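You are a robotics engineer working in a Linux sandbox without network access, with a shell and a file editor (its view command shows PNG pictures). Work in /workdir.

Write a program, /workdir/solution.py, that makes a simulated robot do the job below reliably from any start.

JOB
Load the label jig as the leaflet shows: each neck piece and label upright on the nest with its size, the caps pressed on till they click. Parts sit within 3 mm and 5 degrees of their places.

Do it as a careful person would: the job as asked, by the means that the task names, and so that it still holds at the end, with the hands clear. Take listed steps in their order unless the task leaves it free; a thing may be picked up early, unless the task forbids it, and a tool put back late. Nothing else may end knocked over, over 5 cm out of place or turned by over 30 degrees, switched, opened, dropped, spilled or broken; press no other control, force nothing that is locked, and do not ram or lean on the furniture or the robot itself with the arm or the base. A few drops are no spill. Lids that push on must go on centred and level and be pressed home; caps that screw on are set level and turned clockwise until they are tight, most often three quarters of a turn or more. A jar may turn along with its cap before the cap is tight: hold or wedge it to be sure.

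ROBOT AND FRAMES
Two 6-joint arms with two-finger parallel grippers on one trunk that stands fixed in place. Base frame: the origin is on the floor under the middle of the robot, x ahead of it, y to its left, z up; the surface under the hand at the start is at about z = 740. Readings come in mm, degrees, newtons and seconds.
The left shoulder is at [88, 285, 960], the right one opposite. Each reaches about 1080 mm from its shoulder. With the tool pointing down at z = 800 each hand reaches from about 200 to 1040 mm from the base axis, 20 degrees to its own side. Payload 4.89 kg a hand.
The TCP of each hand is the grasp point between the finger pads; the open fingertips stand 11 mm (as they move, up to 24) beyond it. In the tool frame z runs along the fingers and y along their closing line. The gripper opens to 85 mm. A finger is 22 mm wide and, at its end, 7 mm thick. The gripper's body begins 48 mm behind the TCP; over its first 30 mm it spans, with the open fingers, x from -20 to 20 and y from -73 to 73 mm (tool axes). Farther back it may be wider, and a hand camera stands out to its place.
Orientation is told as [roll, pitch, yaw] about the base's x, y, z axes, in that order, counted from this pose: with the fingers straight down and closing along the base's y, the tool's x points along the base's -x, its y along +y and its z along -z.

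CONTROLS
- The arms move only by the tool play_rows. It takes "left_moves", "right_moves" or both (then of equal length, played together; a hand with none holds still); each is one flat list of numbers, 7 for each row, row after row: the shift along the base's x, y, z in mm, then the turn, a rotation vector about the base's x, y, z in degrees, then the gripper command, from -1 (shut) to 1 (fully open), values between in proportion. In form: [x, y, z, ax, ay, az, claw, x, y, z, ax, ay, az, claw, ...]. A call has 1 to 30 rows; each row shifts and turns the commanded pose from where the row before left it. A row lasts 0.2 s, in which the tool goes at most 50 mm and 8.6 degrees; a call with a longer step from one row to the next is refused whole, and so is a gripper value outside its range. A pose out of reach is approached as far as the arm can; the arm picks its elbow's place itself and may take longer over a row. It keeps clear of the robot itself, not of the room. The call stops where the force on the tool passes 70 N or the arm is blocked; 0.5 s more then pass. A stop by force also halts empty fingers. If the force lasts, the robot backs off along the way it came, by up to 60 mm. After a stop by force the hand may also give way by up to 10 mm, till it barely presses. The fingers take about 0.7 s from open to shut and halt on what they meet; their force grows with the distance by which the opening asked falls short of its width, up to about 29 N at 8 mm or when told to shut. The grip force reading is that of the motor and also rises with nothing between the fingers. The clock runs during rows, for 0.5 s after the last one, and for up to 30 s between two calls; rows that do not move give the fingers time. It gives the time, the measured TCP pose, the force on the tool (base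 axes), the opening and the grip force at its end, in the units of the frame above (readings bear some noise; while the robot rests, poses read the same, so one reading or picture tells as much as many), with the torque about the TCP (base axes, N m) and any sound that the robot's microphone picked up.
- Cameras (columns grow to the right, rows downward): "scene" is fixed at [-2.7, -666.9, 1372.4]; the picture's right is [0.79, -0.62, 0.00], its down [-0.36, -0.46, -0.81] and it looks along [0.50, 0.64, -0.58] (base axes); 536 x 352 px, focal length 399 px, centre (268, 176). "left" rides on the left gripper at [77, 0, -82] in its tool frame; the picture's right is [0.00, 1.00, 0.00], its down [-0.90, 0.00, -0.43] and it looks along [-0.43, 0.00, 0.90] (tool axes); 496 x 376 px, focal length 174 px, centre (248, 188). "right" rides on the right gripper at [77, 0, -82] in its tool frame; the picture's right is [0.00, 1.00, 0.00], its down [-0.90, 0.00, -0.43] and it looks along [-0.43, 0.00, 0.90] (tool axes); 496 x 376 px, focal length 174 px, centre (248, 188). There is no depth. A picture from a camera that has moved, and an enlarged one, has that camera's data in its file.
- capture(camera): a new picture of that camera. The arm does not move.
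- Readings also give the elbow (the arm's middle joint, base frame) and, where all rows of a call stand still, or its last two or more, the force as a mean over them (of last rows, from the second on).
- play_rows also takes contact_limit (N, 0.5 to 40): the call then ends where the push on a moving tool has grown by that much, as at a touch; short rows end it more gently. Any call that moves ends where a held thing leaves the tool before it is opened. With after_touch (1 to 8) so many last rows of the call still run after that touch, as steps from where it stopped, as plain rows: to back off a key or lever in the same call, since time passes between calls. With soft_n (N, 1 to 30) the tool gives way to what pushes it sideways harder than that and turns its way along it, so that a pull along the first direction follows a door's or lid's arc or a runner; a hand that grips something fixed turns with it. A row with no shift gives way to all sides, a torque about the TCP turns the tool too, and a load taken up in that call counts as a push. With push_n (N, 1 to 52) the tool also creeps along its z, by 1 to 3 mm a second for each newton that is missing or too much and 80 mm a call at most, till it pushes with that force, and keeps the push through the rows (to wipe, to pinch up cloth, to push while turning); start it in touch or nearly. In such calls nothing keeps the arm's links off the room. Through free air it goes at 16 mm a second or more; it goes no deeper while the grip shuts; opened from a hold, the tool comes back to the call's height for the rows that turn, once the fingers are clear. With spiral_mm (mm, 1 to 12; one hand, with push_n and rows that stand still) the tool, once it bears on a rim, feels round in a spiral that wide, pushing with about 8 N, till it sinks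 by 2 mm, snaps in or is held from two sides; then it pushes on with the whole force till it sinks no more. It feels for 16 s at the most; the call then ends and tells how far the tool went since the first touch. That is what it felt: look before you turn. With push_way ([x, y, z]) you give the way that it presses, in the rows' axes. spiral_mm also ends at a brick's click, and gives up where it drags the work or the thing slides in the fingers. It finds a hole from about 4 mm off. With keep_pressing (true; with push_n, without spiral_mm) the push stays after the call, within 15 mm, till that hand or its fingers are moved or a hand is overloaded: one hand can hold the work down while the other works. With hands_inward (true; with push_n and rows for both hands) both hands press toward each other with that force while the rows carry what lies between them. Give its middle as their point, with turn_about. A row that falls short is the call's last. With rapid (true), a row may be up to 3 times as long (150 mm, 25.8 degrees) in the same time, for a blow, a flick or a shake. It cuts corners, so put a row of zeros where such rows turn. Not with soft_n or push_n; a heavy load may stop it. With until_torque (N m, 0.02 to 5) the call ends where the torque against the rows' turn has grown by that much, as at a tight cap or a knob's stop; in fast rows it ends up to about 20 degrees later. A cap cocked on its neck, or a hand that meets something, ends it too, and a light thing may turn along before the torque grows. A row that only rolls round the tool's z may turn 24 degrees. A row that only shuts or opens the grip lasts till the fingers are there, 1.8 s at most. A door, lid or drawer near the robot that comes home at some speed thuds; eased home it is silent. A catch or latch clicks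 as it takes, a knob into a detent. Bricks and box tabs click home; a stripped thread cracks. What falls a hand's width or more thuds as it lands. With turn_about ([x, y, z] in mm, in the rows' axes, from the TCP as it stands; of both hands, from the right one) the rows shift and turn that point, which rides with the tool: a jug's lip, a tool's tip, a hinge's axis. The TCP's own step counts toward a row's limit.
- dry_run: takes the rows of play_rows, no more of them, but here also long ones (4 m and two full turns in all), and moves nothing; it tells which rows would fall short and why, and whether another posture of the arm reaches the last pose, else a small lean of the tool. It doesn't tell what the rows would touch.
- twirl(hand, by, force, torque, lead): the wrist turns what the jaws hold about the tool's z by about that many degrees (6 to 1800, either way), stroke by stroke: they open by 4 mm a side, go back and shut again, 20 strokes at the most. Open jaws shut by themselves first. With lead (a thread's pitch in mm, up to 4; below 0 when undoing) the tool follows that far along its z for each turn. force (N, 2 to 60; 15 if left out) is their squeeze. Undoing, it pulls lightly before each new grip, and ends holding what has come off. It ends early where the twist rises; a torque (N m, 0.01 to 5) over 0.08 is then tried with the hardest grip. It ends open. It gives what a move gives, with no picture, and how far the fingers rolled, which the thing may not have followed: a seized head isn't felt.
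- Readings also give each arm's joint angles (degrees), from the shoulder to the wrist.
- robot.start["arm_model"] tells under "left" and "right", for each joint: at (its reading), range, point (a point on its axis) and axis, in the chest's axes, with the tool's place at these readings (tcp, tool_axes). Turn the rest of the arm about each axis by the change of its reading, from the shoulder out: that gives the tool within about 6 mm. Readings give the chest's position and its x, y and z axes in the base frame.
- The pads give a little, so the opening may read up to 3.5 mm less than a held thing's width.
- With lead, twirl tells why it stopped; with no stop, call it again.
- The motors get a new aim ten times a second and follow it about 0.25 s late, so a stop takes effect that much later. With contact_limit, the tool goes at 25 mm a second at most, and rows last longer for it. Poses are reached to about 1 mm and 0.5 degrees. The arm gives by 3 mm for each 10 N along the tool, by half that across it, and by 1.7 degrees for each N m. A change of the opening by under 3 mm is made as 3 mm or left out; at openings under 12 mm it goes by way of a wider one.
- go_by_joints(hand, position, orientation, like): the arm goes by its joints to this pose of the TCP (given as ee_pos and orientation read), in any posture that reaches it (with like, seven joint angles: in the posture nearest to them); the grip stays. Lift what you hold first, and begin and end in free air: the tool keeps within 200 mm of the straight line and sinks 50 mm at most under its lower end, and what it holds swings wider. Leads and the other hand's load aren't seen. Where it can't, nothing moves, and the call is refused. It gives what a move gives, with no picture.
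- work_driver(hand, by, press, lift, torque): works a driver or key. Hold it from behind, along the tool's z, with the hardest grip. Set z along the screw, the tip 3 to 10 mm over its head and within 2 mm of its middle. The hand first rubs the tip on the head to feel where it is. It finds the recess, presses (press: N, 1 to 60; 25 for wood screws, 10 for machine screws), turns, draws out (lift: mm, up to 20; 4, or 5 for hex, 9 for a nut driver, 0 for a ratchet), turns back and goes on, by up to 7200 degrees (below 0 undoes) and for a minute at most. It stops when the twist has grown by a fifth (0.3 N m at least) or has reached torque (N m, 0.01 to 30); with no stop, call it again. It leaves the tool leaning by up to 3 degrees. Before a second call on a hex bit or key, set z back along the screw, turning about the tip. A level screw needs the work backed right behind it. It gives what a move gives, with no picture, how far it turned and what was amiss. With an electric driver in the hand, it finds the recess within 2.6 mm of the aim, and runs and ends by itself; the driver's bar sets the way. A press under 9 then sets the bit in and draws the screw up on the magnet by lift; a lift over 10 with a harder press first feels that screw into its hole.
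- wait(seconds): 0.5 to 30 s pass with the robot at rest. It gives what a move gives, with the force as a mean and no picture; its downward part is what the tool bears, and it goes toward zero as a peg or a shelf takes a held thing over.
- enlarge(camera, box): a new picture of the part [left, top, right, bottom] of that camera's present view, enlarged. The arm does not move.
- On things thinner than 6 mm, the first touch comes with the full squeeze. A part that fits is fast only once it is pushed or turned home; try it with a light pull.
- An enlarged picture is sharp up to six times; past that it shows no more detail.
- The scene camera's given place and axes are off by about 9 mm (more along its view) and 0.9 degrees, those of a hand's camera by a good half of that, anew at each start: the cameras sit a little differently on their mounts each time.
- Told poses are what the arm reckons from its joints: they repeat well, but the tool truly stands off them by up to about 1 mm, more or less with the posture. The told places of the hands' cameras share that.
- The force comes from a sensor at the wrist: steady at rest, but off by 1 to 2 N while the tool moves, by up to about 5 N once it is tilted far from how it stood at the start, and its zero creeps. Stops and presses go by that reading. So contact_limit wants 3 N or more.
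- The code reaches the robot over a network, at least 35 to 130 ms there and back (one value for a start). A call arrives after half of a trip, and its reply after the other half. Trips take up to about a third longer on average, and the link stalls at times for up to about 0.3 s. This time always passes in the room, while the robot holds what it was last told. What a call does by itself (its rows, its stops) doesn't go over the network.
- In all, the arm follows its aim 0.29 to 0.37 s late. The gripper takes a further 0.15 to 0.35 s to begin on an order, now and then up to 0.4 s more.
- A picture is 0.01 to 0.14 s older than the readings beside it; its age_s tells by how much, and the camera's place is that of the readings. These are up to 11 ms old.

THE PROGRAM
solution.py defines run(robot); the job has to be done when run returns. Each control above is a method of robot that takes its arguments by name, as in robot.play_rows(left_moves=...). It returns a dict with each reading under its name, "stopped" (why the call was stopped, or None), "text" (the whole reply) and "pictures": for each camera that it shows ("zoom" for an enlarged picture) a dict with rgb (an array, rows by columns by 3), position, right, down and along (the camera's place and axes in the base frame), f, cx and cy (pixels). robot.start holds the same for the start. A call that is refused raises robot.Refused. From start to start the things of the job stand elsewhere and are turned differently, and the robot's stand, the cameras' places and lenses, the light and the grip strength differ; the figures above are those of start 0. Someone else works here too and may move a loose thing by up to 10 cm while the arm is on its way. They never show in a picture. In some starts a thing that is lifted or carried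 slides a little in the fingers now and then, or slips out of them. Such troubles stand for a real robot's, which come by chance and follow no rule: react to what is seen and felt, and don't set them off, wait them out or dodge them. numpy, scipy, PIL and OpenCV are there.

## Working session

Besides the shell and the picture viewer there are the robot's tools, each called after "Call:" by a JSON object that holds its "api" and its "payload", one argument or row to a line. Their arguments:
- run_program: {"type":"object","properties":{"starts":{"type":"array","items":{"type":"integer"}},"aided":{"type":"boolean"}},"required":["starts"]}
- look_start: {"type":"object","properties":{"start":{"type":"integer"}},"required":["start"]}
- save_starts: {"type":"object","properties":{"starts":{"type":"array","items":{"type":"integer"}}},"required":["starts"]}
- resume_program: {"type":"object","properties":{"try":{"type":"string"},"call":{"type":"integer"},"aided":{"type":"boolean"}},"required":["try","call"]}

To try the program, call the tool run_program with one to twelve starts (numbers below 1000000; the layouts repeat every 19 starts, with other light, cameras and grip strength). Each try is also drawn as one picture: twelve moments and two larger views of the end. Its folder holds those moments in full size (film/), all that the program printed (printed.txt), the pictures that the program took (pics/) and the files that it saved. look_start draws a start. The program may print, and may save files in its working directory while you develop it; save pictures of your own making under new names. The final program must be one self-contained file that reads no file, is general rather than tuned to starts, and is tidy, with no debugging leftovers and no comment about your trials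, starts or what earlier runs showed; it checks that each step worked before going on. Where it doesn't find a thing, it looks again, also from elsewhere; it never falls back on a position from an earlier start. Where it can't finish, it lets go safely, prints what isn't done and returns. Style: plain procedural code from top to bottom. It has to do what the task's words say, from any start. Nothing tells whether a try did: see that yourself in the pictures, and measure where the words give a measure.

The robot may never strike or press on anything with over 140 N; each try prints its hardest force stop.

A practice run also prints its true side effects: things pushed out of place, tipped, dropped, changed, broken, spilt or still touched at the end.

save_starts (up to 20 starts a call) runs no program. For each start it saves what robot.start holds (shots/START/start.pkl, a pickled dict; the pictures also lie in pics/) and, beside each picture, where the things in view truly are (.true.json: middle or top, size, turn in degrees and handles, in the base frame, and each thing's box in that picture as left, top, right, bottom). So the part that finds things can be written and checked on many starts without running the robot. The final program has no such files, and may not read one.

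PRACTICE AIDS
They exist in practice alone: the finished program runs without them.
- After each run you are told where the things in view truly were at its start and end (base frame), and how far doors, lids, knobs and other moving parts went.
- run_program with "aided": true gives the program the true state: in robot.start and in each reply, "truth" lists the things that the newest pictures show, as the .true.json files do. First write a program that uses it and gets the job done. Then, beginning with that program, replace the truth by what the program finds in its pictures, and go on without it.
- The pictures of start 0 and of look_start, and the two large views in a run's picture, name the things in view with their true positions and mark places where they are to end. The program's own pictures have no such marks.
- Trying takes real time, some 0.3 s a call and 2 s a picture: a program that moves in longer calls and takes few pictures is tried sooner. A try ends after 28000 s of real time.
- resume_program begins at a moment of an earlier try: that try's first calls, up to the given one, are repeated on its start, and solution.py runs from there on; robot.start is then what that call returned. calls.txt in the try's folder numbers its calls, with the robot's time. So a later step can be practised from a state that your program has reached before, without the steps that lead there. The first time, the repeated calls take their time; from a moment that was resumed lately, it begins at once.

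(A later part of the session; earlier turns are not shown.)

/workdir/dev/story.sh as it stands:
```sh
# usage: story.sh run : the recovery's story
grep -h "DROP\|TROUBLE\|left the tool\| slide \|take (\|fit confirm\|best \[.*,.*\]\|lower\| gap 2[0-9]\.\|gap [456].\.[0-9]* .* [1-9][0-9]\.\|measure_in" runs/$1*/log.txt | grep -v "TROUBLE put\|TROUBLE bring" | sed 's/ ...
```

Call:
{"api": "run_program", "payload": {
  "starts": [1,2,3,4,5,9]
}}

```text
start 1: the program ran to its end; ended at 927 s after 1012 calls; force stops 0; side effects: none; picture: runs/037_start1/film.png
truly, at the start (base frame, mm): label jig plate middle [545.0, -150.0, 757.0], turned -90.0 degrees; silicone pad middle [468.0, 214.0, 752.0], turned -90.0 degrees; small neck piece middle [635.0, 77.0, 756.0], turned -90.0 degrees; small neck label middle [485.0, -347.0, 755.0], turned -90.0 degrees; silicone pad middle [468.0, 76.0, 752.0], turned -90.0 degrees; medium neck piece middle [552.0, 77.0, 756.0], turned -90.0 degrees; medium neck label middle [625.0, -347.0, 755.0], turned -90.0 degrees; silicone pad middle [361.0, 249.0, 752.0], turned -87.0 degrees; large neck piece middle [635.0, 213.0, 756.0], turned -90.0 degrees; large neck label middle [415.0, -347.0, 755.0], turned -90.0 degrees; silicone pad middle [380.0, 27.0, 752.0], turned 114.0 degrees; extra large neck piece middle [552.0, 213.0, 756.0], turned -90.0 degrees; extra large neck label middle [555.0, -347.0, 755.0], turned -90.0 degrees; window guide middle [502.0, -464.0, 765.0], turned 177.0 degrees; window guide middle [510.0, -550.0, 765.0], turned 0.0 degrees; clamp cap middle [607.0, -411.0, 756.0], turned -18.0 degrees
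truly, at the end (base frame, mm): label jig plate middle [545.0, -150.0, 757.0], turned -90.0 degrees; silicone pad middle [597.0, -90.0, 756.0], turned -90.0 degrees; small neck piece middle [597.0, -90.0, 761.0], turned -90.0 degrees; small neck label middle [597.0, -90.0, 762.0], turned -90.0 degrees; silicone pad middle [597.0, -210.0, 756.0], turned -90.0 degrees; medium neck piece middle [597.0, -210.0, 761.0], turned -89.0 degrees; medium neck label middle [596.0, -210.0, 762.0], turned -90.0 degrees; silicone pad middle [507.0, -90.0, 756.0], turned -90.0 degrees; large neck piece middle [507.0, -90.0, 761.0], turned -89.0 degrees; large neck label middle [506.0, -90.0, 762.0], turned -90.0 degrees; silicone pad middle [507.0, -209.0, 756.0], turned 90.0 degrees; extra large neck piece middle [507.0, -210.0, 761.0], turned -90.0 degrees; extra large neck label middle [505.0, -210.0, 762.0], turned -89.0 degrees; window guide middle [596.0, -150.0, 772.0], turned 90.0 degrees; window guide middle [506.0, -149.0, 772.0], turned -90.0 degrees; clamp cap middle [506.0, -26.0, 773.0], turned -18.0 degrees
Trying again: a label is not in the fingers.
Trying again: a label is not in the fingers.
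Trying again: a label is not in the fingers.
Trying again: a label is not in the fingers.
Trying again: a label is not in the fingers.
Trying again: a label is not in the fingers.
Trying again: a label is not in the fingers.
Trying again: a label is not in the fingers.
The jig is loaded.

start 2: the program ran to its end; ended at 1038 s after 1228 calls; force stops 0; side effects: none; picture: runs/037_start2/film.png
truly, at the start (base frame, mm): label jig plate middle [445.0, -150.0, 757.0], turned -90.0 degrees; silicone pad middle [368.0, 214.0, 752.0], turned -90.0 degrees; small neck piece middle [535.0, 77.0, 756.0], turned -90.0 degrees; small neck label middle [385.0, -347.0, 755.0], turned -90.0 degrees; silicone pad middle [368.0, 76.0, 752.0], turned -90.0 degrees; medium neck piece middle [452.0, 77.0, 756.0], turned -90.0 degrees; medium neck label middle [525.0, -347.0, 755.0], turned -90.0 degrees; silicone pad middle [248.0, 249.0, 752.0], turned -90.0 degrees; large neck piece middle [535.0, 213.0, 756.0], turned -90.0 degrees; large neck label middle [315.0, -347.0, 755.0], turned -90.0 degrees; silicone pad middle [282.0, 76.0, 752.0], turned -90.0 degrees; extra large neck piece middle [452.0, 213.0, 756.0], turned -90.0 degrees; extra large neck label middle [455.0, -347.0, 755.0], turned -90.0 degrees; window guide middle [410.0, -475.0, 765.0], turned 0.0 degrees; window guide middle [410.0, -550.0, 765.0], turned 0.0 degrees; clamp cap middle [570.0, -372.0, 756.0], turned 49.0 degrees
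truly, at the end (base frame, mm): label jig plate middle [453.0, -70.0, 757.0], turned -81.0 degrees; silicone pad middle [495.0, -2.0, 756.0], turned -81.0 degrees; small neck piece middle [494.0, -4.0, 761.0], turned -80.0 degrees; silicone pad middle [514.0, -121.0, 756.0], turned -81.0 degrees; medium neck piece middle [514.0, -122.0, 761.0], turned -80.0 degrees; medium neck label middle [486.0, -199.0, 752.0], turned 12.0 degrees; silicone pad middle [405.0, -17.0, 756.0], turned -81.0 degrees; large neck piece middle [406.0, -17.0, 761.0], turned -80.0 degrees; silicone pad middle [425.0, -135.0, 756.0], turned -81.0 degrees; extra large neck piece middle [425.0, -136.0, 761.0], turned -81.0 degrees; window guide middle [503.0, -61.0, 772.0], turned -81.0 degrees; window guide middle [414.0, -77.0, 772.0], turned 99.0 degrees; clamp cap middle [394.0, 46.0, 773.0], turned 58.0 degrees; clamp cap middle [523.0, -184.0, 773.0], turned -80.0 degrees; clamp cap middle [434.0, -198.0, 773.0], turned -10.0 degrees; neck piece board middle [393.0, 209.0, 747.0], turned -85.0 degrees
Trying again: a label is not in the fingers.
Trying again: a label is not in the fingers.
Trying again: a label is not in the fingers.
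Trying again: a label is not in the fingers.
Trying again: a label is not in the fingers.
Trying again: a label is not in the fingers.
Trying again: the label lies where it can neither be pinched nor slid.
Trying again: the label lies where it can neither be pinched nor slid.
Trying again: a label is not in the fingers.
Trying again: the label lies where it can neither be pinched nor slid.
Trying again: a label is not in the fingers.
Trying again: the label lies where it can neither be pinched nor slid.
Trying again: the label lies where it can neither be pinched nor slid.
Trying again: a label is not in the fingers.
Trying again: a label is not where it was.
Stopped: hopeless.
Not done: labels.

start 3: the program ran to its end; ended at 1100 s after 1284 calls; force stops 0; side effects: none; picture: runs/037_start3/film.png
truly, at the start (base frame, mm): label jig plate middle [445.0, 0.0, 757.0], turned -90.0 degrees; silicone pad middle [368.0, 364.0, 752.0], turned -90.0 degrees; small neck piece middle [535.0, 227.0, 756.0], turned -90.0 degrees; small neck label middle [373.0, -194.0, 755.0], turned -90.0 degrees; silicone pad middle [368.0, 226.0, 752.0], turned -90.0 degrees; medium neck piece middle [452.0, 227.0, 756.0], turned -90.0 degrees; medium neck label middle [513.0, -193.0, 755.0], turned -90.0 degrees; silicone pad middle [265.0, 428.0, 752.0], turned -85.0 degrees; large neck piece middle [535.0, 363.0, 756.0], turned -90.0 degrees; silicone pad middle [282.0, 226.0, 752.0], turned -90.0 degrees; extra large neck piece middle [452.0, 363.0, 756.0], turned -90.0 degrees; extra large neck label middle [443.0, -193.0, 755.0], turned -90.0 degrees; window guide middle [398.0, -322.0, 765.0], turned 0.0 degrees; window guide middle [399.0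, -397.0, 765.0], turned 0.0 degrees; clamp cap middle [544.0, -259.0, 756.0], turned -166.0 degrees; clamp cap middle [394.0, -253.0, 756.0], turned 48.0 degrees
truly, at the end (base frame, mm): label jig plate middle [445.0, 0.0, 757.0], turned -90.0 degrees; silicone pad middle [497.0, 61.0, 756.0], turned -90.0 degrees; small neck piece middle [497.0, 60.0, 761.0], turned -90.0 degrees; small neck label middle [495.0, 60.0, 762.0], turned -91.0 degrees; silicone pad middle [497.0, -60.0, 756.0], turned -90.0 degrees; medium neck piece middle [496.0, -61.0, 761.0], turned -90.0 degrees; medium neck label middle [441.0, -193.0, 756.0], turned 16.0 degrees; silicone pad middle [407.0, 60.0, 756.0], turned -90.0 degrees; large neck piece middle [407.0, 60.0, 761.0], turned -90.0 degrees; large neck label middle [441.0, -218.0, 754.0], turned -80.0 degrees; silicone pad middle [407.0, -60.0, 756.0], turned -90.0 degrees; extra large neck piece middle [406.0, -60.0, 761.0], turned -90.0 degrees; extra large neck label middle [449.0, -189.0, 755.0], turned -15.0 degrees; window guide middle [496.0, 0.0, 772.0], turned 90.0 degrees; window guide middle [406.0, 1.0, 772.0], turned 90.0 degrees; clamp cap middle [406.0, -124.0, 773.0], turned -166.0 degrees
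Trying again: a label is not in the fingers.
Trying again: a label is not in the fingers.
Trying again: a label is not in the fingers.
Trying again: a label is not in the fingers.
Trying again: a label is not in the fingers.
Trying again: a label is not in the fingers.
Trying again: a label is not in the fingers.
Trying again: a label is not in the fingers.
Trying again: a label is not in the fingers.
Trying again: the fingers met something beside the label.
Trying again: the fingers met something beside the label.
Trying again: the fingers met something beside the label.
Trying again: the fingers met something beside the label.
Trying again: a label is not in the fingers.
Trying again: the fingers met something beside the label.
Trying again: a label is not in the fingers.
Trying again: a label is not in the fingers.
Stopped: not every label could be loaded.
Not done: labels.

start 4: the program ran to its end; ended at 956 s after 1019 calls; force stops 0; side effects: none; picture: runs/037_start4/film.png
truly, at the start (base frame, mm): label jig plate middle [495.0, -100.0, 757.0], turned -90.0 degrees; silicone pad middle [418.0, 264.0, 752.0], turned -90.0 degrees; small neck piece middle [585.0, 127.0, 756.0], turned -90.0 degrees; small neck label middle [435.0, -297.0, 755.0], turned -90.0 degrees; silicone pad middle [418.0, 126.0, 752.0], turned -90.0 degrees; medium neck piece middle [502.0, 127.0, 756.0], turned -90.0 degrees; medium neck label middle [575.0, -297.0, 755.0], turned -90.0 degrees; silicone pad middle [332.0, 264.0, 752.0], turned -90.0 degrees; large neck piece middle [585.0, 263.0, 756.0], turned -90.0 degrees; large neck label middle [365.0, -297.0, 755.0], turned -90.0 degrees; silicone pad middle [332.0, 126.0, 752.0], turned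 -90.0 degrees; extra large neck piece middle [502.0, 263.0, 756.0], turned -90.0 degrees; extra large neck label middle [505.0, -297.0, 755.0], turned -90.0 degrees; window guide middle [460.0, -425.0, 765.0], turned 0.0 degrees; window guide middle [460.0, -500.0, 765.0], turned 0.0 degrees; clamp cap middle [623.0, -343.0, 756.0], turned -10.0 degrees
truly, at the end (base frame, mm): label jig plate middle [495.0, -100.0, 757.0], turned -90.0 degrees; silicone pad middle [547.0, -39.0, 756.0], turned -90.0 degrees; small neck piece middle [547.0, -39.0, 761.0], turned -90.0 degrees; small neck label middle [546.0, -40.0, 762.0], turned -89.0 degrees; silicone pad middle [547.0, -159.0, 756.0], turned -90.0 degrees; medium neck piece middle [546.0, -158.0, 761.0], turned -90.0 degrees; medium neck label middle [546.0, -159.0, 762.0], turned -90.0 degrees; silicone pad middle [458.0, -40.0, 756.0], turned -90.0 degrees; large neck piece middle [458.0, -40.0, 761.0], turned -91.0 degrees; large neck label middle [457.0, -40.0, 762.0], turned -89.0 degrees; silicone pad middle [458.0, -160.0, 756.0], turned -90.0 degrees; extra large neck piece middle [458.0, -160.0, 761.0], turned -90.0 degrees; extra large neck label middle [456.0, -160.0, 762.0], turned -89.0 degrees; window guide middle [546.0, -99.0, 772.0], turned 90.0 degrees; window guide middle [456.0, -100.0, 772.0], turned -90.0 degrees; clamp cap middle [456.0, -224.0, 773.0], turned -9.0 degrees
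Trying again: a pad is not where it was.
Trying again: the neck piece does not sit true.
Trying again: a label is not in the fingers.
Trying again: a label is not in the fingers.
Trying again: a label is not in the fingers.
Trying again: a label is not in the fingers.
Trying again: a label is not in the fingers.
Trying again: a label is not in the fingers.
Trying again: a label is not in the fingers.
Trying again: a label is not in the fingers.
The jig is loaded.

start 5: the program ran to its end; ended at 906 s after 1032 calls; force stops 0; side effects: none; picture: runs/037_start5/film.png
truly, at the start (base frame, mm): label jig plate middle [495.0, -50.0, 757.0], turned -90.0 degrees; silicone pad middle [413.0, 313.0, 752.0], turned -89.0 degrees; small neck piece middle [582.0, 180.0, 756.0], turned -89.0 degrees; small neck label middle [435.0, -247.0, 755.0], turned -90.0 degrees; silicone pad middle [415.0, 175.0, 752.0], turned -89.0 degrees; medium neck piece middle [499.0, 178.0, 756.0], turned -89.0 degrees; medium neck label middle [575.0, -247.0, 755.0], turned -90.0 degrees; silicone pad middle [327.0, 311.0, 752.0], turned -89.0 degrees; large neck piece middle [579.0, 316.0, 756.0], turned -89.0 degrees; large neck label middle [365.0, -247.0, 755.0], turned -90.0 degrees; silicone pad middle [329.0, 174.0, 752.0], turned -89.0 degrees; extra large neck piece middle [497.0, 314.0, 756.0], turned -89.0 degrees; extra large neck label middle [505.0, -247.0, 755.0], turned -90.0 degrees; window guide middle [460.0, -375.0, 765.0], turned 0.0 degrees; window guide middle [460.0, -450.0, 765.0], turned 0.0 degrees; clamp cap middle [647.0, -332.0, 748.0], turned 40.0 degrees
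truly, at the end (base frame, mm): label jig plate middle [490.0, 144.0, 757.0], turned -100.0 degrees; silicone pad middle [552.0, 194.0, 756.0], turned -100.0 degrees; small neck piece middle [552.0, 195.0, 761.0], turned -100.0 degrees; small neck label middle [551.0, 194.0, 762.0], turned -100.0 degrees; silicone pad middle [532.0, 76.0, 756.0], turned -100.0 degrees; medium neck piece middle [532.0, 76.0, 761.0], turned -100.0 degrees; medium neck label middle [513.0, -248.0, 755.0], turned -180.0 degrees; silicone pad middle [463.0, 209.0, 756.0], turned -100.0 degrees; large neck piece middle [463.0, 209.0, 761.0], turned -99.0 degrees; large neck label middle [494.0, -7.0, 740.0], turned 174.0 degrees; silicone pad middle [443.0, 91.0, 756.0], turned -100.0 degrees; extra large neck piece middle [444.0, 92.0, 761.0], turned -100.0 degrees; extra large neck label middle [442.0, 91.0, 762.0], turned -100.0 degrees; window guide middle [541.0, 135.0, 772.0], turned 80.0 degrees; window guide middle [452.0, 152.0, 772.0], turned 81.0 degrees; clamp cap middle [431.0, 29.0, 773.0], turned 31.0 degrees
Trying again: a label is not in the fingers.
Trying again: a label is not in the fingers.
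Trying again: a label is not in the fingers.
Trying again: a label is not in the fingers.
Trying again: a label is not in the fingers.
Trying again: a label is not in the fingers.
Trying again: a label is not in the fingers.
Trying again: a label is not in the fingers.
Trying again: the jig is no longer to be seen.
Trying again: the jig is no longer to be seen.
Trying again: the jig is no longer to be seen.
Trying again: the jig is no longer to be seen.
Trying again: the jig is no longer to be seen.
Trying again: the jig is no longer to be seen.
Trying again: the jig is no longer to be seen.
Trying again: the jig is no longer to be seen.
Trying again: the jig is no longer to be seen.
Stopped: not every label could be loaded.
Not done: labels.

start 9: the program ran to its end; ended at 2086 s after 2588 calls; force stops 0; side effects: none; picture: runs/037_start9/film.png
truly, at the start (base frame, mm): label jig plate middle [495.0, 0.0, 757.0], turned -90.0 degrees; silicone pad middle [418.0, 364.0, 752.0], turned -90.0 degrees; small neck piece middle [585.0, 227.0, 756.0], turned -90.0 degrees; small neck label middle [435.0, -197.0, 755.0], turned -90.0 degrees; silicone pad middle [418.0, 226.0, 752.0], turned -90.0 degrees; medium neck piece middle [502.0, 227.0, 756.0], turned -90.0 degrees; medium neck label middle [575.0, -197.0, 755.0], turned -90.0 degrees; silicone pad middle [294.0, 388.0, 752.0], turned -83.0 degrees; large neck piece middle [585.0, 363.0, 756.0], turned -90.0 degrees; large neck label middle [365.0, -197.0, 755.0], turned -90.0 degrees; silicone pad middle [332.0, 226.0, 752.0], turned -90.0 degrees; extra large neck piece middle [502.0, 363.0, 756.0], turned -90.0 degrees; extra large neck label middle [505.0, -197.0, 755.0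], turned -90.0 degrees; window guide middle [460.0, -325.0, 765.0], turned 0.0 degrees; window guide middle [460.0, -400.0, 765.0], turned 0.0 degrees; clamp cap middle [575.0, -276.0, 756.0], turned 100.0 degrees
truly, at the end (base frame, mm): label jig plate middle [495.0, 0.0, 757.0], turned -90.0 degrees; silicone pad middle [548.0, 60.0, 756.0], turned -90.0 degrees; small neck piece middle [546.0, 60.0, 761.0], turned -90.0 degrees; small neck label middle [548.0, 59.0, 762.0], turned -89.0 degrees; silicone pad middle [547.0, -60.0, 756.0], turned -90.0 degrees; medium neck piece middle [547.0, -60.0, 761.0], turned -91.0 degrees; medium neck label middle [505.0, -196.0, 756.0], turned -89.0 degrees; silicone pad middle [457.0, 60.0, 756.0], turned -90.0 degrees; large neck piece middle [457.0, 60.0, 761.0], turned -90.0 degrees; large neck label middle [457.0, 60.0, 762.0], turned -90.0 degrees; silicone pad middle [457.0, -60.0, 756.0], turned -90.0 degrees; extra large neck piece middle [459.0, -59.0, 761.0], turned -90.0 degrees; extra large neck label middle [506.0, -196.0, 755.0], turned -89.0 degrees; window guide middle [547.0, 1.0, 772.0], turned 90.0 degrees; window guide middle [457.0, 0.0, 772.0], turned 90.0 degrees; clamp cap middle [456.0, -124.0, 773.0], turned 100.0 degrees
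Trying again: the left hand stopped on its way (stopped in row 7 (left hand): the held thing left the tool; the commanded pose is now the measured one).
Trying again: the neck piece does not sit true.
Trying again: a guide is not in the fingers.
Trying again: a guide is not in the fingers.
Trying again: a label is not in the fingers.
Trying again: a label is not in the fingers.
Trying again: a label is not in the fingers.
Trying again: a label is not in the fingers.
Trying again: a label is not in the fingers.
Trying again: a label is not in the fingers.
Trying again: a label is not in the fingers.
Trying again: a label is not in the fingers.
Trying again: a label is not in the fingers.
Trying again: the fingers met something beside the label.
Trying again: the fingers met something beside the label.
Trying again: the fingers met something beside the label.
Trying again: a label is not in the fingers.
Trying again: a label is not in the fingers.
Trying again: a label is not in the fingers.
Trying again: a label is not in the fingers.
Stopped: not every label could be loaded.
Not done: labels.
```

```bash
cd /workdir && python3 dev/drops.py 037 | cut -c1-420; grep -n "sticker\|not confirmed" runs/037_start5/log.txt | head -30
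```

```text
## 037_start1  927.2  The jig is loaded.
   lab-XL take DROP13/18 (-41 -60 12 -18 0 -0) take shelve DROP3/25 ! is not in the fingers (-34 -61 12 -49 0 -0) slide (-43 -67 13 -67 0 -0) slide (-36 -64 12 -77 -0 -0) slide (-42 -64 13 -85 -0 -1) slide (-41 -60 11 -88 0 -6) slide (-40 -60 9 -89 -0 -0) =[0.2 -1.2 -0.2 1.1]
   lab-S take DROP0/21 (-48 -195 1 -75 4 -15) take shelve DROP5/11 ! is not in the fingers (-60 -198 3 -177 -0 0) take shelve (-61 -197 3 -90 -0 -0) take =[0.2 0.6 -0.1 -0.2]
   lab-M take DROP9/18 (5 -61 13 -0 0 -0) take DROP2/12 (6 -62 13 0 0 -0) take =[0.1 0.2 -0.1 -0.4]
   lab-L take DROP9/21 (5 -24 13 0 0 -0) take DROP2/14 (5 -17 12 -0 0 -0) take =[-0.2 -0.0 -0.3 -0.4]
## 037_start2 1037.5  Not done: labels.
   lab-XL take DROP1/18 (9 -194 2 -57 0 -0) take shelve DROP1/12 ! is not in the fingers (3 -206 -2 -32 1 -22)
   lab-S take DROP5/21 (6 -149 -2 0 -0 10) take shelve DROP6/17 ! is not in the fingers (-43 -270 3 -9 -0 -0) take shelve (-42 -273 3 -101 -0 -0) take SLIP@918.4 (13 43 6 180 -1 -0) take =[-0.8 0.2 0.3 -0.2] (12 -133 0 3 -0 0)
   lab-M take DROP2/18 (32 -192 4 -32 0 -0) take DROP12/16 (12 -133 -0 3 0 -0) !er be pinched nor slid (12 -133 0 3 0 -0)
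   lab-L take DROP2/22 (-73 -217 -7 -146 -7 8) !er be pinched nor slid (-73 -217 -6 -146 -7 8) take shelve DROP19/25 ! is not in the fingers (-114 -266 2 43 0 -0) take shelve (-110 -261 3 81 0 0) take =[0.5 0.1 -0.2 -0.2]
## 037_start3 1099.8  Not done: labels.
   lab-XL take DROP0/18 (-2 -192 3 -70 0 -0) take DROP3/18
   lab-M take DROP5/18 (18 -192 1 88 -6 -0) take !thing beside the label (6 -177 3 -7 0 0) take ! is not in the fingers (6 -178 4 -6 0 0) take shelve DROP2/7 ! is not in the fingers
   lab-S take DROP8/21 (6 -54 13 0 0 0) take DROP3/14 (6 14 12 -0 0 0) take =[0.2 -0.4 -0.2 -1.3]
   lab-L take DROP1/21 (-60 -191 2 -40 9 -7) take DROP5/26 (-32 -198 2 -111 5 16) take ! is not in the fingers (-33 -198 2 -110 5 16) take SLIP@817.1 ! is not in the fingers (-31 -193 3 -111 5 16) take shelve (-4 -192 4 -90 2 -0) take !thing beside the label (-3 -192 4 -90 2 -0) take !thing beside the label (-3 -192 4 -90 2 -1) take !thing beside the label (-3 -192 4 -90 2 -0) take !thing beside the label (-3 -191 4 
## 037_start4  955.8  The jig is loaded.
   lab-XL take DROP1/18 (9 -194 3 -50 0 -0) take shelve DROP8/12 ! is not in the fingers (11 -196 3 -150 0 -0) take shelve (10 -196 2 -90 -0 -0) take =[0.0 0.3 -0.3 0.9]
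   lab-S take DROP13/21 (24 61 10 -0 -21 -0) take DROP4/9 (47 62 12 -3 0 -0) take =[-0.1 0.3 -0.0 0.7]
   lab-M take DROP8/18 (7 -87 12 -0 0 -0) take DROP5/12 (41 -59 13 0 0 -0) take =[-0.5 0.6 -0.3 -0.2]
   lab-L take DROP9/21 (8 -47 13 1 0 -0) take DROP4/14 (7 36 13 -1 0 0) take =[0.3 1.4 -0.2 0.6]
## 037_start5  905.9  Not done: labels.
   lab-XL take DROP12/18 (-39 -60 13 -0 0 -0) take DROP0/7 (-39 -61 13 -1 0 -0) take =[-0.1 -0.4 -0.2 -0.4]
   lab-S take DROP16/21 (52 59 13 -178 -0 0) take DROP2/7 (51 58 13 -165 -0 0) take =[-0.4 0.1 -0.1 0.0]
   lab-M take DROP2/18 (20 -192 3 -165 -12 -3) take shelve DROP0/7 ! is not in the fingers
   lab-L take DROP3/21 (-10 -191 4 -168 0 -0) take DROP10/18
## 037_start9 2086.1  Not done: labels.
   pad-None take SLIP@82.7 SLIP@82.7 (-4 60 5 89 0 -0) take =[0.0 0.1 0.2 0.4] (-162 226 -4 90 0 -1) take =[0.0 0.6 0.1 0.0] (-76 364 -4 90 0 -1) take =[-0.1 0.4 0.2 0.0] (-200 388 -4 97 2 -13) take =[-1.3 0.1 0.1 -0.4]
   gui-None take =[-0.7 0.4 0.1 -0.3] take SLIP@373.3 ! is not in the fingers (-35 -400 3 -180 -0 0) take SLIP@400.7 ! is not in the fingers (-35 -400 3 -179 -0 -0) take =[-0.7 0.8 0.2 -0.2]
   lab-XL take DROP3/18 (8 -192 3 -7 0 0) take shelve DROP4/11 ! is not in the fingers
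   lab-S take DROP7/21 (8 -80 13 -180 -0 -0) take DROP1/15 (6 -80 13 180 -0 -0) take =[1.4 2.3 0.0 0.7] (8 -202 8 161 13 -39)
   lab-M take DROP5/18 (7 -179 3 179 -1 3) take ! is not in the fingers (8 -172 2 179 -2 20) take shelve DROP2/7 ! is not in the fingers (11 -195 4 -162 -0 -0) take shelve (10 -197 4 -90 0 -1) take !thing beside the label (10 -197 3 -90 0 -0) take !thing beside the label (10 -197 4 -90 0 -0) take !thing beside the label (10 -197 4 -90 0 -0) take ! is not in the fingers (15 -195 4 -90 0 -0) take ! is not in the finger
   lab-L take DROP17/21 (9 -103 13 -1 0 0) take DROP11/16 (-40 61 13 -23 0 0) take shelve (-61 -195 3 -90 0 -0) take =[0.1 0.8 -0.0 0.2]
457: 779.1    jig not confirmed 231
461: 793.3    jig not confirmed 237
465: 807.5    jig not confirmed 243
469: 821.5    jig not confirmed 249
473: 835.7    jig not confirmed 255
477: 850.1    jig not confirmed 261
481: 864.3    jig not confirmed 267
485: 878.5    jig not confirmed 273
489: 892.8    jig not confirmed 279
```

View /workdir/runs/037_start5/film.png

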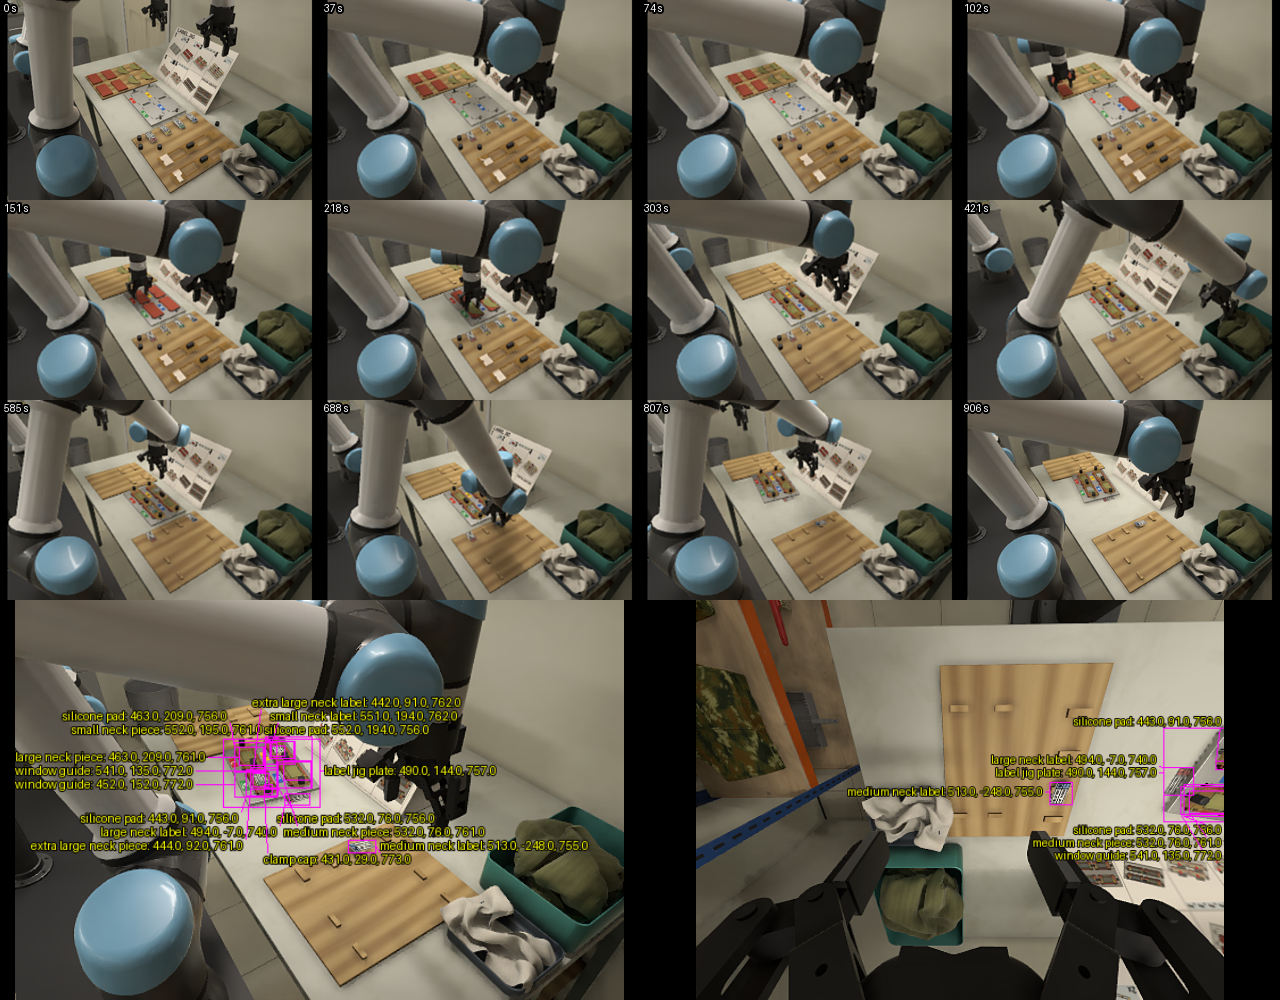

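```bash
cd /workdir && sed -n 436,457p runs/037_start5/log.txt | cut -c1-230; echo; grep -n "sticker\|not confirmed" runs/037_start2/log.txt | head -8
```

```text
 739.3    best [219] label None | -8.6 -199.8 2.0 164.6 -0.1 -0.1 | d -4.9 -2.0 0.1 -0.4 -0.1 -0.1 | s 0.27
 739.3    fit recognise [219] label L | -11.3 -199.3 5.9 165.2 4.3 9.3 | d 2.7 0.2 3.9 0.6 4.4 9.4 | s 0.26
 739.3    best [220] label None | 19.4 -194.9 2.0 10.1 0.1 0.1 | d 2.6 5.0 0.0 -5.0 0.1 0.1 | s 0.77
 742.8    best [222] label None | -10.2 -190.7 2.8 12.4 0.3 -0.0 | d 3.7 -0.6 0.8 -2.7 0.3 -0.0 | s 1.00
 742.8    fit recognise [222] label L | -10.0 -191.0 3.7 -167.7 -0.0 0.4 | d -0.1 0.3 0.9 -0.1 0.3 0.4 | s 0.99
 742.8    best [223] label None | 19.0 -194.5 2.1 10.1 0.0 0.0 | d 0.1 4.7 0.1 -5.0 0.0 0.0 | s 0.74
 749.3 examine ('label', 'L') call 815
 756.6    best [226, 227, 228] label L | -10.2 -191.2 3.5 -167.8 0.0 -0.1 | d 0.3 0.2 0.5 -0.0 0.1 -0.5 | s 0.98
 756.6 take ('label', 'L') call 827
 759.9    fit look_again [229] label L | -9.8 -191.1 3.0 -167.7 0.0 -0.1 | d -0.5 0.0 0.0 0.0 0.0 0.0 | s 1.00
 763.1    lower -18.5 -193.1 22.6 12.3 -0.0 0.0 -> -1.0 err 0.4 0.3 -1.0 -0.1 0.1 0.1 [-0.7, 0.0, 0.6] [0.01, -0.11, 0.01] 
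 764.9    gap 25.0 27.6 18.3
 766.0 put ('label', 'L') 2 call 834
 766.0 bring_label ('label', 'L') call 835
 769.6 DROP label L 10 of 18 -36.7 59.7 23.4 179.4 0.6 -0.1
 769.6 TROUBLE bring_label a label is not in the fingers
 769.6 TROUBLE put a label is not in the fingers
 769.6 let_go right call 837
 771.8    gap 42.9 42.4 0.0
 773.1 locate_tray right call 839
 776.2    fit locate_tray [230] tray None | -34.9 -294.7 -4.0 0.0 0.0 0.0 | d 3.1 0.1 0.0 0.0 0.0 0.0 | s 0.87
 779.1    jig not confirmed 231

394: 657.7    jig not confirmed 204
395: 659.2    sticker 205 0 [-2.5 80.5]
396: 659.2    sticker 205 1 [16.9 82. ]
397: 659.2    sticker 205 2 [-1.3 65.9]
398: 659.2    sticker 205 3 [18.  67.5]
```

```bash
cd /workdir && sed -n 378,394p runs/037_start2/log.txt | cut -c1-230; echo; sh dev/story.sh 037_start9 | grep -v "lower\| gap" | sed -n 1,12p | cut -c1-200;  grep -n -B12 -A6 "left the tool" runs/037_start9/log.txt | sed -n '/guide/,$p' | cut -c1-250 | head -50
```

```text
 628.2    best [196, 197, 198] label XL | 2.9 -206.2 -4.0 -33.9 3.3 -24.2 | d -0.4 0.9 7.7 0.3 -1.9 -25.9 | s 0.29
 628.2 examine ('label', 'M') call 704
 637.8    best [199, 200, 201] label M | 32.5 -191.9 3.8 -31.8 0.0 -0.1 | d -0.0 0.3 0.8 0.0 0.7 0.4 | s 0.97
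 637.8 take ('label', 'M') call 716
 640.8    fit look_again [202] label M | 32.7 -191.9 3.0 -31.8 0.0 -0.1 | d 0.2 0.1 0.0 -0.0 -0.0 -0.0 | s 1.00
 644.1    lower 42.9 -198.3 22.6 -31.8 -0.0 0.0 -> 0.5 err 0.1 0.5 0.5 -0.2 0.1 0.1 [-0.5, -0.2, 0.6] [0.01, -0.05, -0.02] 
 645.4    gap 25.0 28.0 18.5
 646.5 put ('label', 'M') 1 call 723
 646.5 bring_label ('label', 'M') call 724
 649.7 DROP label M 12 of 16 47.6 -59.0 20.9 0.7 1.0 -0.3
 649.7 TROUBLE bring_label a label is not in the fingers
 649.7 TROUBLE put a label is not in the fingers
 649.7 let_go right call 726
 651.0    gap 34.0 34.5 0.0
 652.3 locate_tray right call 728
 654.8    fit locate_tray [203] tray None | -35.4 -294.9 -4.0 0.0 0.0 -0.0 | d 2.6 -0.3 0.0 0.0 -0.0 -0.0 | s 0.86
 657.7    jig not confirmed 204

  69.6 take ('pad', None) call 91
  82.7    play {} stopped in row 7 (left hand): the held thing left the tool; the commanded pose is now the measured one [] [523.0, -9.3, 825.4] [-0.2, 0.2, 0.6]
 104.4    best [44, 45, 46] pad None | -3.8 59.9 4.7 88.7 0.3 -0.1 | s 0.97
 104.4 take ('pad', None) call 138
 116.6    fit measure_in_hand [49] pad None | 51.1 -60.5 29.8 89.9 -0.1 -0.0 | s 1.00
 121.2    fit measure_in_hand [50] pad None | 52.1 -59.6 16.9 89.9 -0.3 0.1 | s 1.00
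 126.3    fit confirm [51] pad None | 52.1 -60.0 0.2 -89.6 0.1 -0.1 | s 0.82
 133.5    best [52, 53, 54] pad None | -162.5 226.2 -4.1 90.0 0.3 -1.1 | s 0.97
 133.5 take ('pad', None) call 169
 146.3    fit measure_in_hand [57] pad None | -38.0 -59.4 30.7 90.0 -0.5 0.7 | s 1.00
 151.1    fit measure_in_hand [58] pad None | -37.9 -59.8 16.5 90.0 0.2 0.2 | s 1.00
 166.4    fit confirm [59] pad None | -37.4 -60.0 0.1 -90.0 -0.4 0.2 | s 0.86
189- 353.2 put ('guide', None) 0 call 404
190- 356.9    fit measure_in_hand [117] guide None | 52.3 -0.5 39.7 90.4 -0.3 0.1 | d -0.6 -0.9 0.0 0.4 -0.1 0.0 | s 1.00
191- 361.0    lower 50.4 1.4 40.6 89.4 0.3 -0.1 -> 0.2 err 0.8 0.1 0.2 0.1 0.0 0.1 [-0.7, 0.1, -0.2] [0.1, -0.07, 0.01] stopped in row 16 (right hand)
192- 362.4    gap 28.0 27.6 0.0
193- 363.7 confirm ('guide', None) 0 call 412
194- 363.7    fit confirm [118] guide None | 51.4 0.7 9.6 -90.3 0.0 0.3 | d -0.7 0.4 0.1 -0.3 0.0 0.3 | s 0.91
195- 363.7 == load_one guide call 413
196- 363.7 take ('guide', None) call 413
197- 367.1    fit look_again [119] guide None | -34.9 -399.7 0.8 -179.8 -2.1 -0.7 | d -0.6 -0.0 -2.2 0.4 -1.5 0.1 | s 0.76
198- 370.2    lower -34.9 -399.7 34.4 0.2 -0.0 0.0 -> 0.0 err -0.3 0.2 0.0 0.2 0.1 0.1 [-0.3, 0.2, 0.0] [-0.01, -0.03, 0.0] 
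199- 371.9    gap 0.0 14.0 42.2
200: 373.3    play {} stopped in row 3 (right hand): the held thing left the tool; the commanded pose is now the measured one [] [460.9, -399.5, 826.7] [0.3, 0.5, -0.5]
201- 373.3 TROUBLE take a guide is not in the fingers
202- 373.3 let_go right call 420
203- 374.9    gap 28.0 28.0 0.1
204- 376.0 locate_tray right call 422
205- 377.9    fit locate_tray [120] tray None | -35.4 -294.4 -4.0 0.0 0.0 0.0 | d 3.1 0.6 0.0 -0.0 0.0 0.0 | s 0.84
206- 380.7 == load_one guide call 430
207- 380.7 survey guide call 430
208- 383.7    best [124] guide None | 73.5 -281.9 1.8 64.3 1.4 -1.9 | d -0.6 2.3 -0.8 4.3 1.4 -1.9 | s 0.10
209- 386.4    best [126] guide None | -35.5 -399.5 2.6 -179.6 -0.5 -0.5 | d 0.1 0.0 0.0 8.4 -0.5 -0.5 | s 0.91
210- 386.4 examine ('guide', None) call 441
211- 392.7    best [127, 128, 129] guide None | -35.0 -399.6 2.6 -179.5 -0.1 0.1 | d -0.5 0.1 -0.4 0.1 0.4 0.6 | s 0.97
212- 392.7 take ('guide', None) call 453
213- 394.5    fit look_again [130] guide None | -35.0 -399.8 2.9 -179.5 -0.1 0.1 | d 0.0 0.2 -0.1 0.0 -0.0 -0.0 | s 0.91
214- 397.6    lower -35.0 -399.8 34.4 0.5 -0.0 0.0 -> 0.6 err 0.5 0.2 0.6 0.1 0.2 -0.2 [0.2, -0.5, -0.1] [0.09, 0.05, -0.01] 
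215- 399.3    gap 0.0 14.0 41.6
216: 400.7    play {} stopped in row 3 (right hand): the held thing left the tool; the commanded pose is now the measured one [] [461.3, -399.6, 827.4] [-0.3, -0.2, -0.4]
217- 400.7 TROUBLE take a guide is not in the fingers
218- 400.7 let_go right call 460
219- 402.3    gap 28.0 28.0 0.1
220- 403.4 locate_tray right call 462
221- 405.3    fit locate_tray [131] tray None | -36.1 -294.9 -4.0 -0.0 0.0 0.0 | d 2.3 -0.4 0.0 -0.0 0.0 0.0 | s 0.86
222- 408.0 == load_one guide call 470
--
696-1197.8    lower 11.3 -196.6 18.8 -0.3 -0.2 0.0 -> 0.1 err -0.0 0.1 0.1 -0.1 0.2 0.1 [-0.8, -1.0, -0.4] [0.18, -0.09, -0.01] 
697-1199.5    gap 59.5 59.6 0.0
698-1201.2    gap 62.3 62.8 0.0
699-1202.4 == load_one label call 1483
700-1202.4 examine ('label', 'M') call 1483
701-1207.7    best [392, 393, 394] label M | 10.3 -196.3 3.7 -90.3 0.1 -0.7 | d -0.4 -0.4 0.7 -0.2 0.1 -0.7 | s 1.00
702-1207.7 take ('label', 'M') call 1495
703-1209.8    fit look_again [395] label M | 10.7 -196.2 3.0 -90.3 0.1 -0.7 | d -0.0 0.4 0.0 0.0 0.0 0.0 | s 1.00
704-1212.9    lower 10.7 -196.2 18.6 -0.3 -0.0 0.0 -> -0.2 err 0.2 0.2 -0.2 -0.4 -0.1 -0.2 [-0.6, -1.6, -0.2] [0.25, -0.06, -0.01] 
705-1214.3    gap 53.3 56.8 19.8
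706-1215.4 shelve ('label', 'M') call 1502
707-1215.4 bring_label ('label', 'M') call 1503
708:1216.9    play {'rapid': True} stopped in row 5 (right hand): the held thing left the tool; the commanded pose is now the measured one [] [507.2, -196.3, 776.3] [-0.4, -1.8, -0.5]
709-1216.9 TROUBLE bring_label a label is not in the fingers
710-1216.9 TROUBLE shelve a label is not in the fingers
```

```bash
cd /workdir && grep -n -A22 "DROP label XL 4 of 11" runs/037_start9/log.txt | cut -c1-200; echo; grep -n -A20 "DROP label XL 3 of 18" runs/037_start3/log.txt | cut -c1-200
```

```text
368: 622.9 DROP label XL 4 of 11 12.6 -200.2 47.6 -67.5 -0.1 -0.2
369- 622.9 TROUBLE bring_label a label is not in the fingers
370- 622.9 TROUBLE shelve a label is not in the fingers
371- 622.9 let_go right call 730
372- 624.3    gap 42.0 42.0 0.1
373- 625.4 locate_tray right call 732
374- 628.1    fit locate_tray [207] tray None | -35.8 -294.7 -4.0 0.0 0.0 0.0 | d 2.8 -0.1 0.0 0.0 0.0 0.0 | s 0.84
375- 630.8 == load_one label call 740
376- 630.8 survey label call 740
377- 632.8    best [210] label None | -60.5 -196.6 2.1 90.0 -0.2 0.3 | d 0.1 -0.1 -0.5 0.0 -0.2 0.3 | s 0.98
378- 632.8    fit recognise [210] label S | -60.2 -196.7 3.8 -89.9 -0.2 0.5 | d 0.1 0.3 1.7 0.1 -0.4 0.9 | s 1.00
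379- 632.8    best [211] label None | -130.3 -196.7 3.3 90.0 0.2 -0.0 | d -0.0 3.7 0.8 0.1 0.2 -0.0 | s 1.00
380- 632.8    fit recognise [211] label L | -130.3 -196.7 3.4 -90.0 -0.1 0.1 | d -0.0 0.0 0.1 -0.0 0.1 0.0 | s 1.00
381- 632.8    best [212] label None | 79.9 -196.8 2.1 90.0 -0.1 0.2 | d -0.0 0.5 -0.5 0.0 -0.1 0.2 | s 1.00
382- 632.8    fit recognise [212] label M | 79.6 -196.7 3.2 -90.0 -0.0 -1.3 | d -0.1 -0.3 1.2 -0.0 -0.1 -1.0 | s 0.99
383- 632.8    best [213] label None | 10.6 -199.1 3.0 155.2 0.2 -0.0 | d 1.0 -0.3 0.4 0.2 0.2 -0.0 | s 0.85
384- 632.8    fit recognise [213] label XL | 10.9 -199.3 2.6 -24.9 0.3 0.9 | d 0.4 -0.0 -0.3 -0.0 0.5 0.8 | s 1.00
385- 632.8 examine ('label', 'S') call 748
386- 639.8    best [214, 215, 216] label S | -59.9 -196.9 2.9 -90.0 0.1 -0.1 | d 0.3 0.3 -0.1 -0.1 0.2 -0.7 | s 1.00
387- 639.8 take ('label', 'S') call 760
388- 644.1    fit look_again [217] label S | -59.6 -197.1 3.0 -90.0 0.1 -0.1 | d 0.1 0.2 -0.0 0.0 -0.0 0.0 | s 1.00
389- 647.3    lower -59.6 -197.1 22.6 90.0 -0.0 0.0 -> -0.5 err -0.3 -0.2 -0.5 -0.0 0.1 0.0 [-0.6, -0.9, -0.6] [0.15, -0.06, 0.0] 
390- 648.7    gap 25.0 28.0 20.3

286: 496.4 DROP label XL 3 of 18 5.4 -157.5 16.8 0.3 0.2 0.0
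287- 496.4 TROUBLE bring_label a label is not in the fingers
288- 496.4 TROUBLE put a label is not in the fingers
289- 496.4 let_go right call 514
290- 497.8    gap 41.9 42.0 0.0
291- 499.1 locate_tray right call 516
292- 501.1    fit locate_tray [145] tray None | -47.7 -290.8 -4.0 0.3 0.0 0.0 | d 2.8 -0.3 0.0 -0.0 0.0 0.0 | s 0.89
293- 503.8 == load_one label call 524
294- 503.8 survey label call 524
295- 505.9    best [148] label None | -72.5 -193.5 2.1 90.2 -0.5 0.3 | d -0.3 0.8 -0.5 0.2 -0.5 0.3 | s 0.88
296- 505.9    fit recognise [148] label S | -72.2 -193.2 3.4 -89.7 0.0 0.3 | d -0.4 0.3 1.3 0.1 -0.4 0.6 | s 1.00
297- 505.9    best [149] label None | 67.7 -192.5 2.1 90.4 -0.4 -0.0 | d -0.4 0.6 -0.6 0.4 -0.4 -0.0 | s 1.00
298- 505.9    fit recognise [149] label M | 67.6 -192.5 2.6 -89.7 0.1 -0.2 | d -0.1 -0.1 0.5 -0.1 -0.3 -0.3 | s 0.99
299- 505.9    best [150] label None | 3.2 -189.3 3.0 165.5 0.1 -0.2 | d 0.1 0.1 0.3 0.5 0.1 -0.2 | s 0.85
300- 505.9    fit recognise [150] label XL | 3.5 -189.4 2.4 -14.5 0.4 1.1 | d 0.4 -0.1 -0.6 -0.0 0.6 1.0 | s 1.00
301- 505.9    best [151] label None | -139.2 -193.6 3.1 90.1 0.2 -0.0 | d -0.6 7.5 0.4 10.1 0.2 -0.0 | s 0.85
302- 505.9    fit recognise [151] label L | -142.1 -193.5 3.2 -89.7 0.0 0.1 | d -0.0 -2.9 0.2 0.1 0.2 0.1 | s 0.78
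303- 505.9 examine ('label', 'M') call 532
304- 513.4    best [152, 153, 154] label M | 67.9 -192.4 2.4 -89.7 0.4 -0.6 | d -0.1 0.3 -0.6 0.0 0.3 -0.4 | s 0.95
305- 513.4 take ('label', 'M') call 544
306- 517.8    fit look_again [155] label M | 67.7 -192.4 3.0 -89.7 0.4 -0.6 | d -0.1 -0.2 -0.0 -0.1 -0.0 0.0 | s 1.00
```

```bash
cd /workdir && cat > /tmp/d.py <<'E'
import glob,re,numpy as np
for kind in ('label','neck piece','cap','pad','guide'):
    rows=[]
    for d in sorted(glob.glob('runs/03[0-7]*/log.txt')):
        prev=False
        for l in open(d):
            if ' put (' in l and 'TROUBLE' not in l: prev=True
            if prev and 'fit measure_in_hand' in l and kind in l:
                rows.append(([float(v) for v in l.split('| d')[1].split('|')[0].split()],d[5:16],l.split()[0])); prev=False
    a=np.array([r[0] for r in rows]); print(kind,len(a),'p50',np.percentile(abs(a),50,0).round(1),'p90',np.percentile(abs(a),90,0).round(1))
    for r in rows:
        if abs(r[0][0])>3 or abs(r[0][2])>2 or abs(r[0][4])>3.5 and kind!='cap': print('    ',r)
E
python3 /tmp/d.py | head -70
```

```text
label 79 p50 [0.3 0.6 0.2 0.4 0.2 0.3] p90 [1.3 1.1 0.6 1.1 0.5 0.9]
neck piece 92 p50 [0.2 0.4 0.3 0.2 0.2 0.6] p90 [0.7 0.9 0.6 0.6 0.6 1.2]
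     ([5.9, 0.0, 0.5, 3.7, 0.1, -0.1], '030_start27', '282.1')
     ([-6.7, 1.5, 0.0, -3.1, 0.5, 0.6], '030_start34', '304.2')
cap 92 p50 [0.2 0.5 0.6 0.  0.5 0.3] p90 [0.5 1.1 1.  0.  0.8 0.8]
pad 91 p50 [0.2 0.3 0.3 0.1 0.2 0.1] p90 [0.6 0.8 0.7 0.2 0.5 0.3]
     ([-0.8, 0.5, -2.4, 0.0, 3.1, 0.1], '030_start16', '153.4')
     ([0.2, -0.0, -2.5, 0.0, -4.5, -0.0], '030_start34', '255.5')
guide 46 p50 [1.1 0.5 0.2 0.2 0.6 0. ] p90 [1.6 0.8 1.7 0.5 2.6 0. ]
     ([0.4, -0.4, -4.2, -0.1, 5.9, 0.0], '036_start17', '279.9')
     ([0.6, 0.8, -2.8, 0.5, 2.6, -0.0], '037_start9/', '431.6')
```

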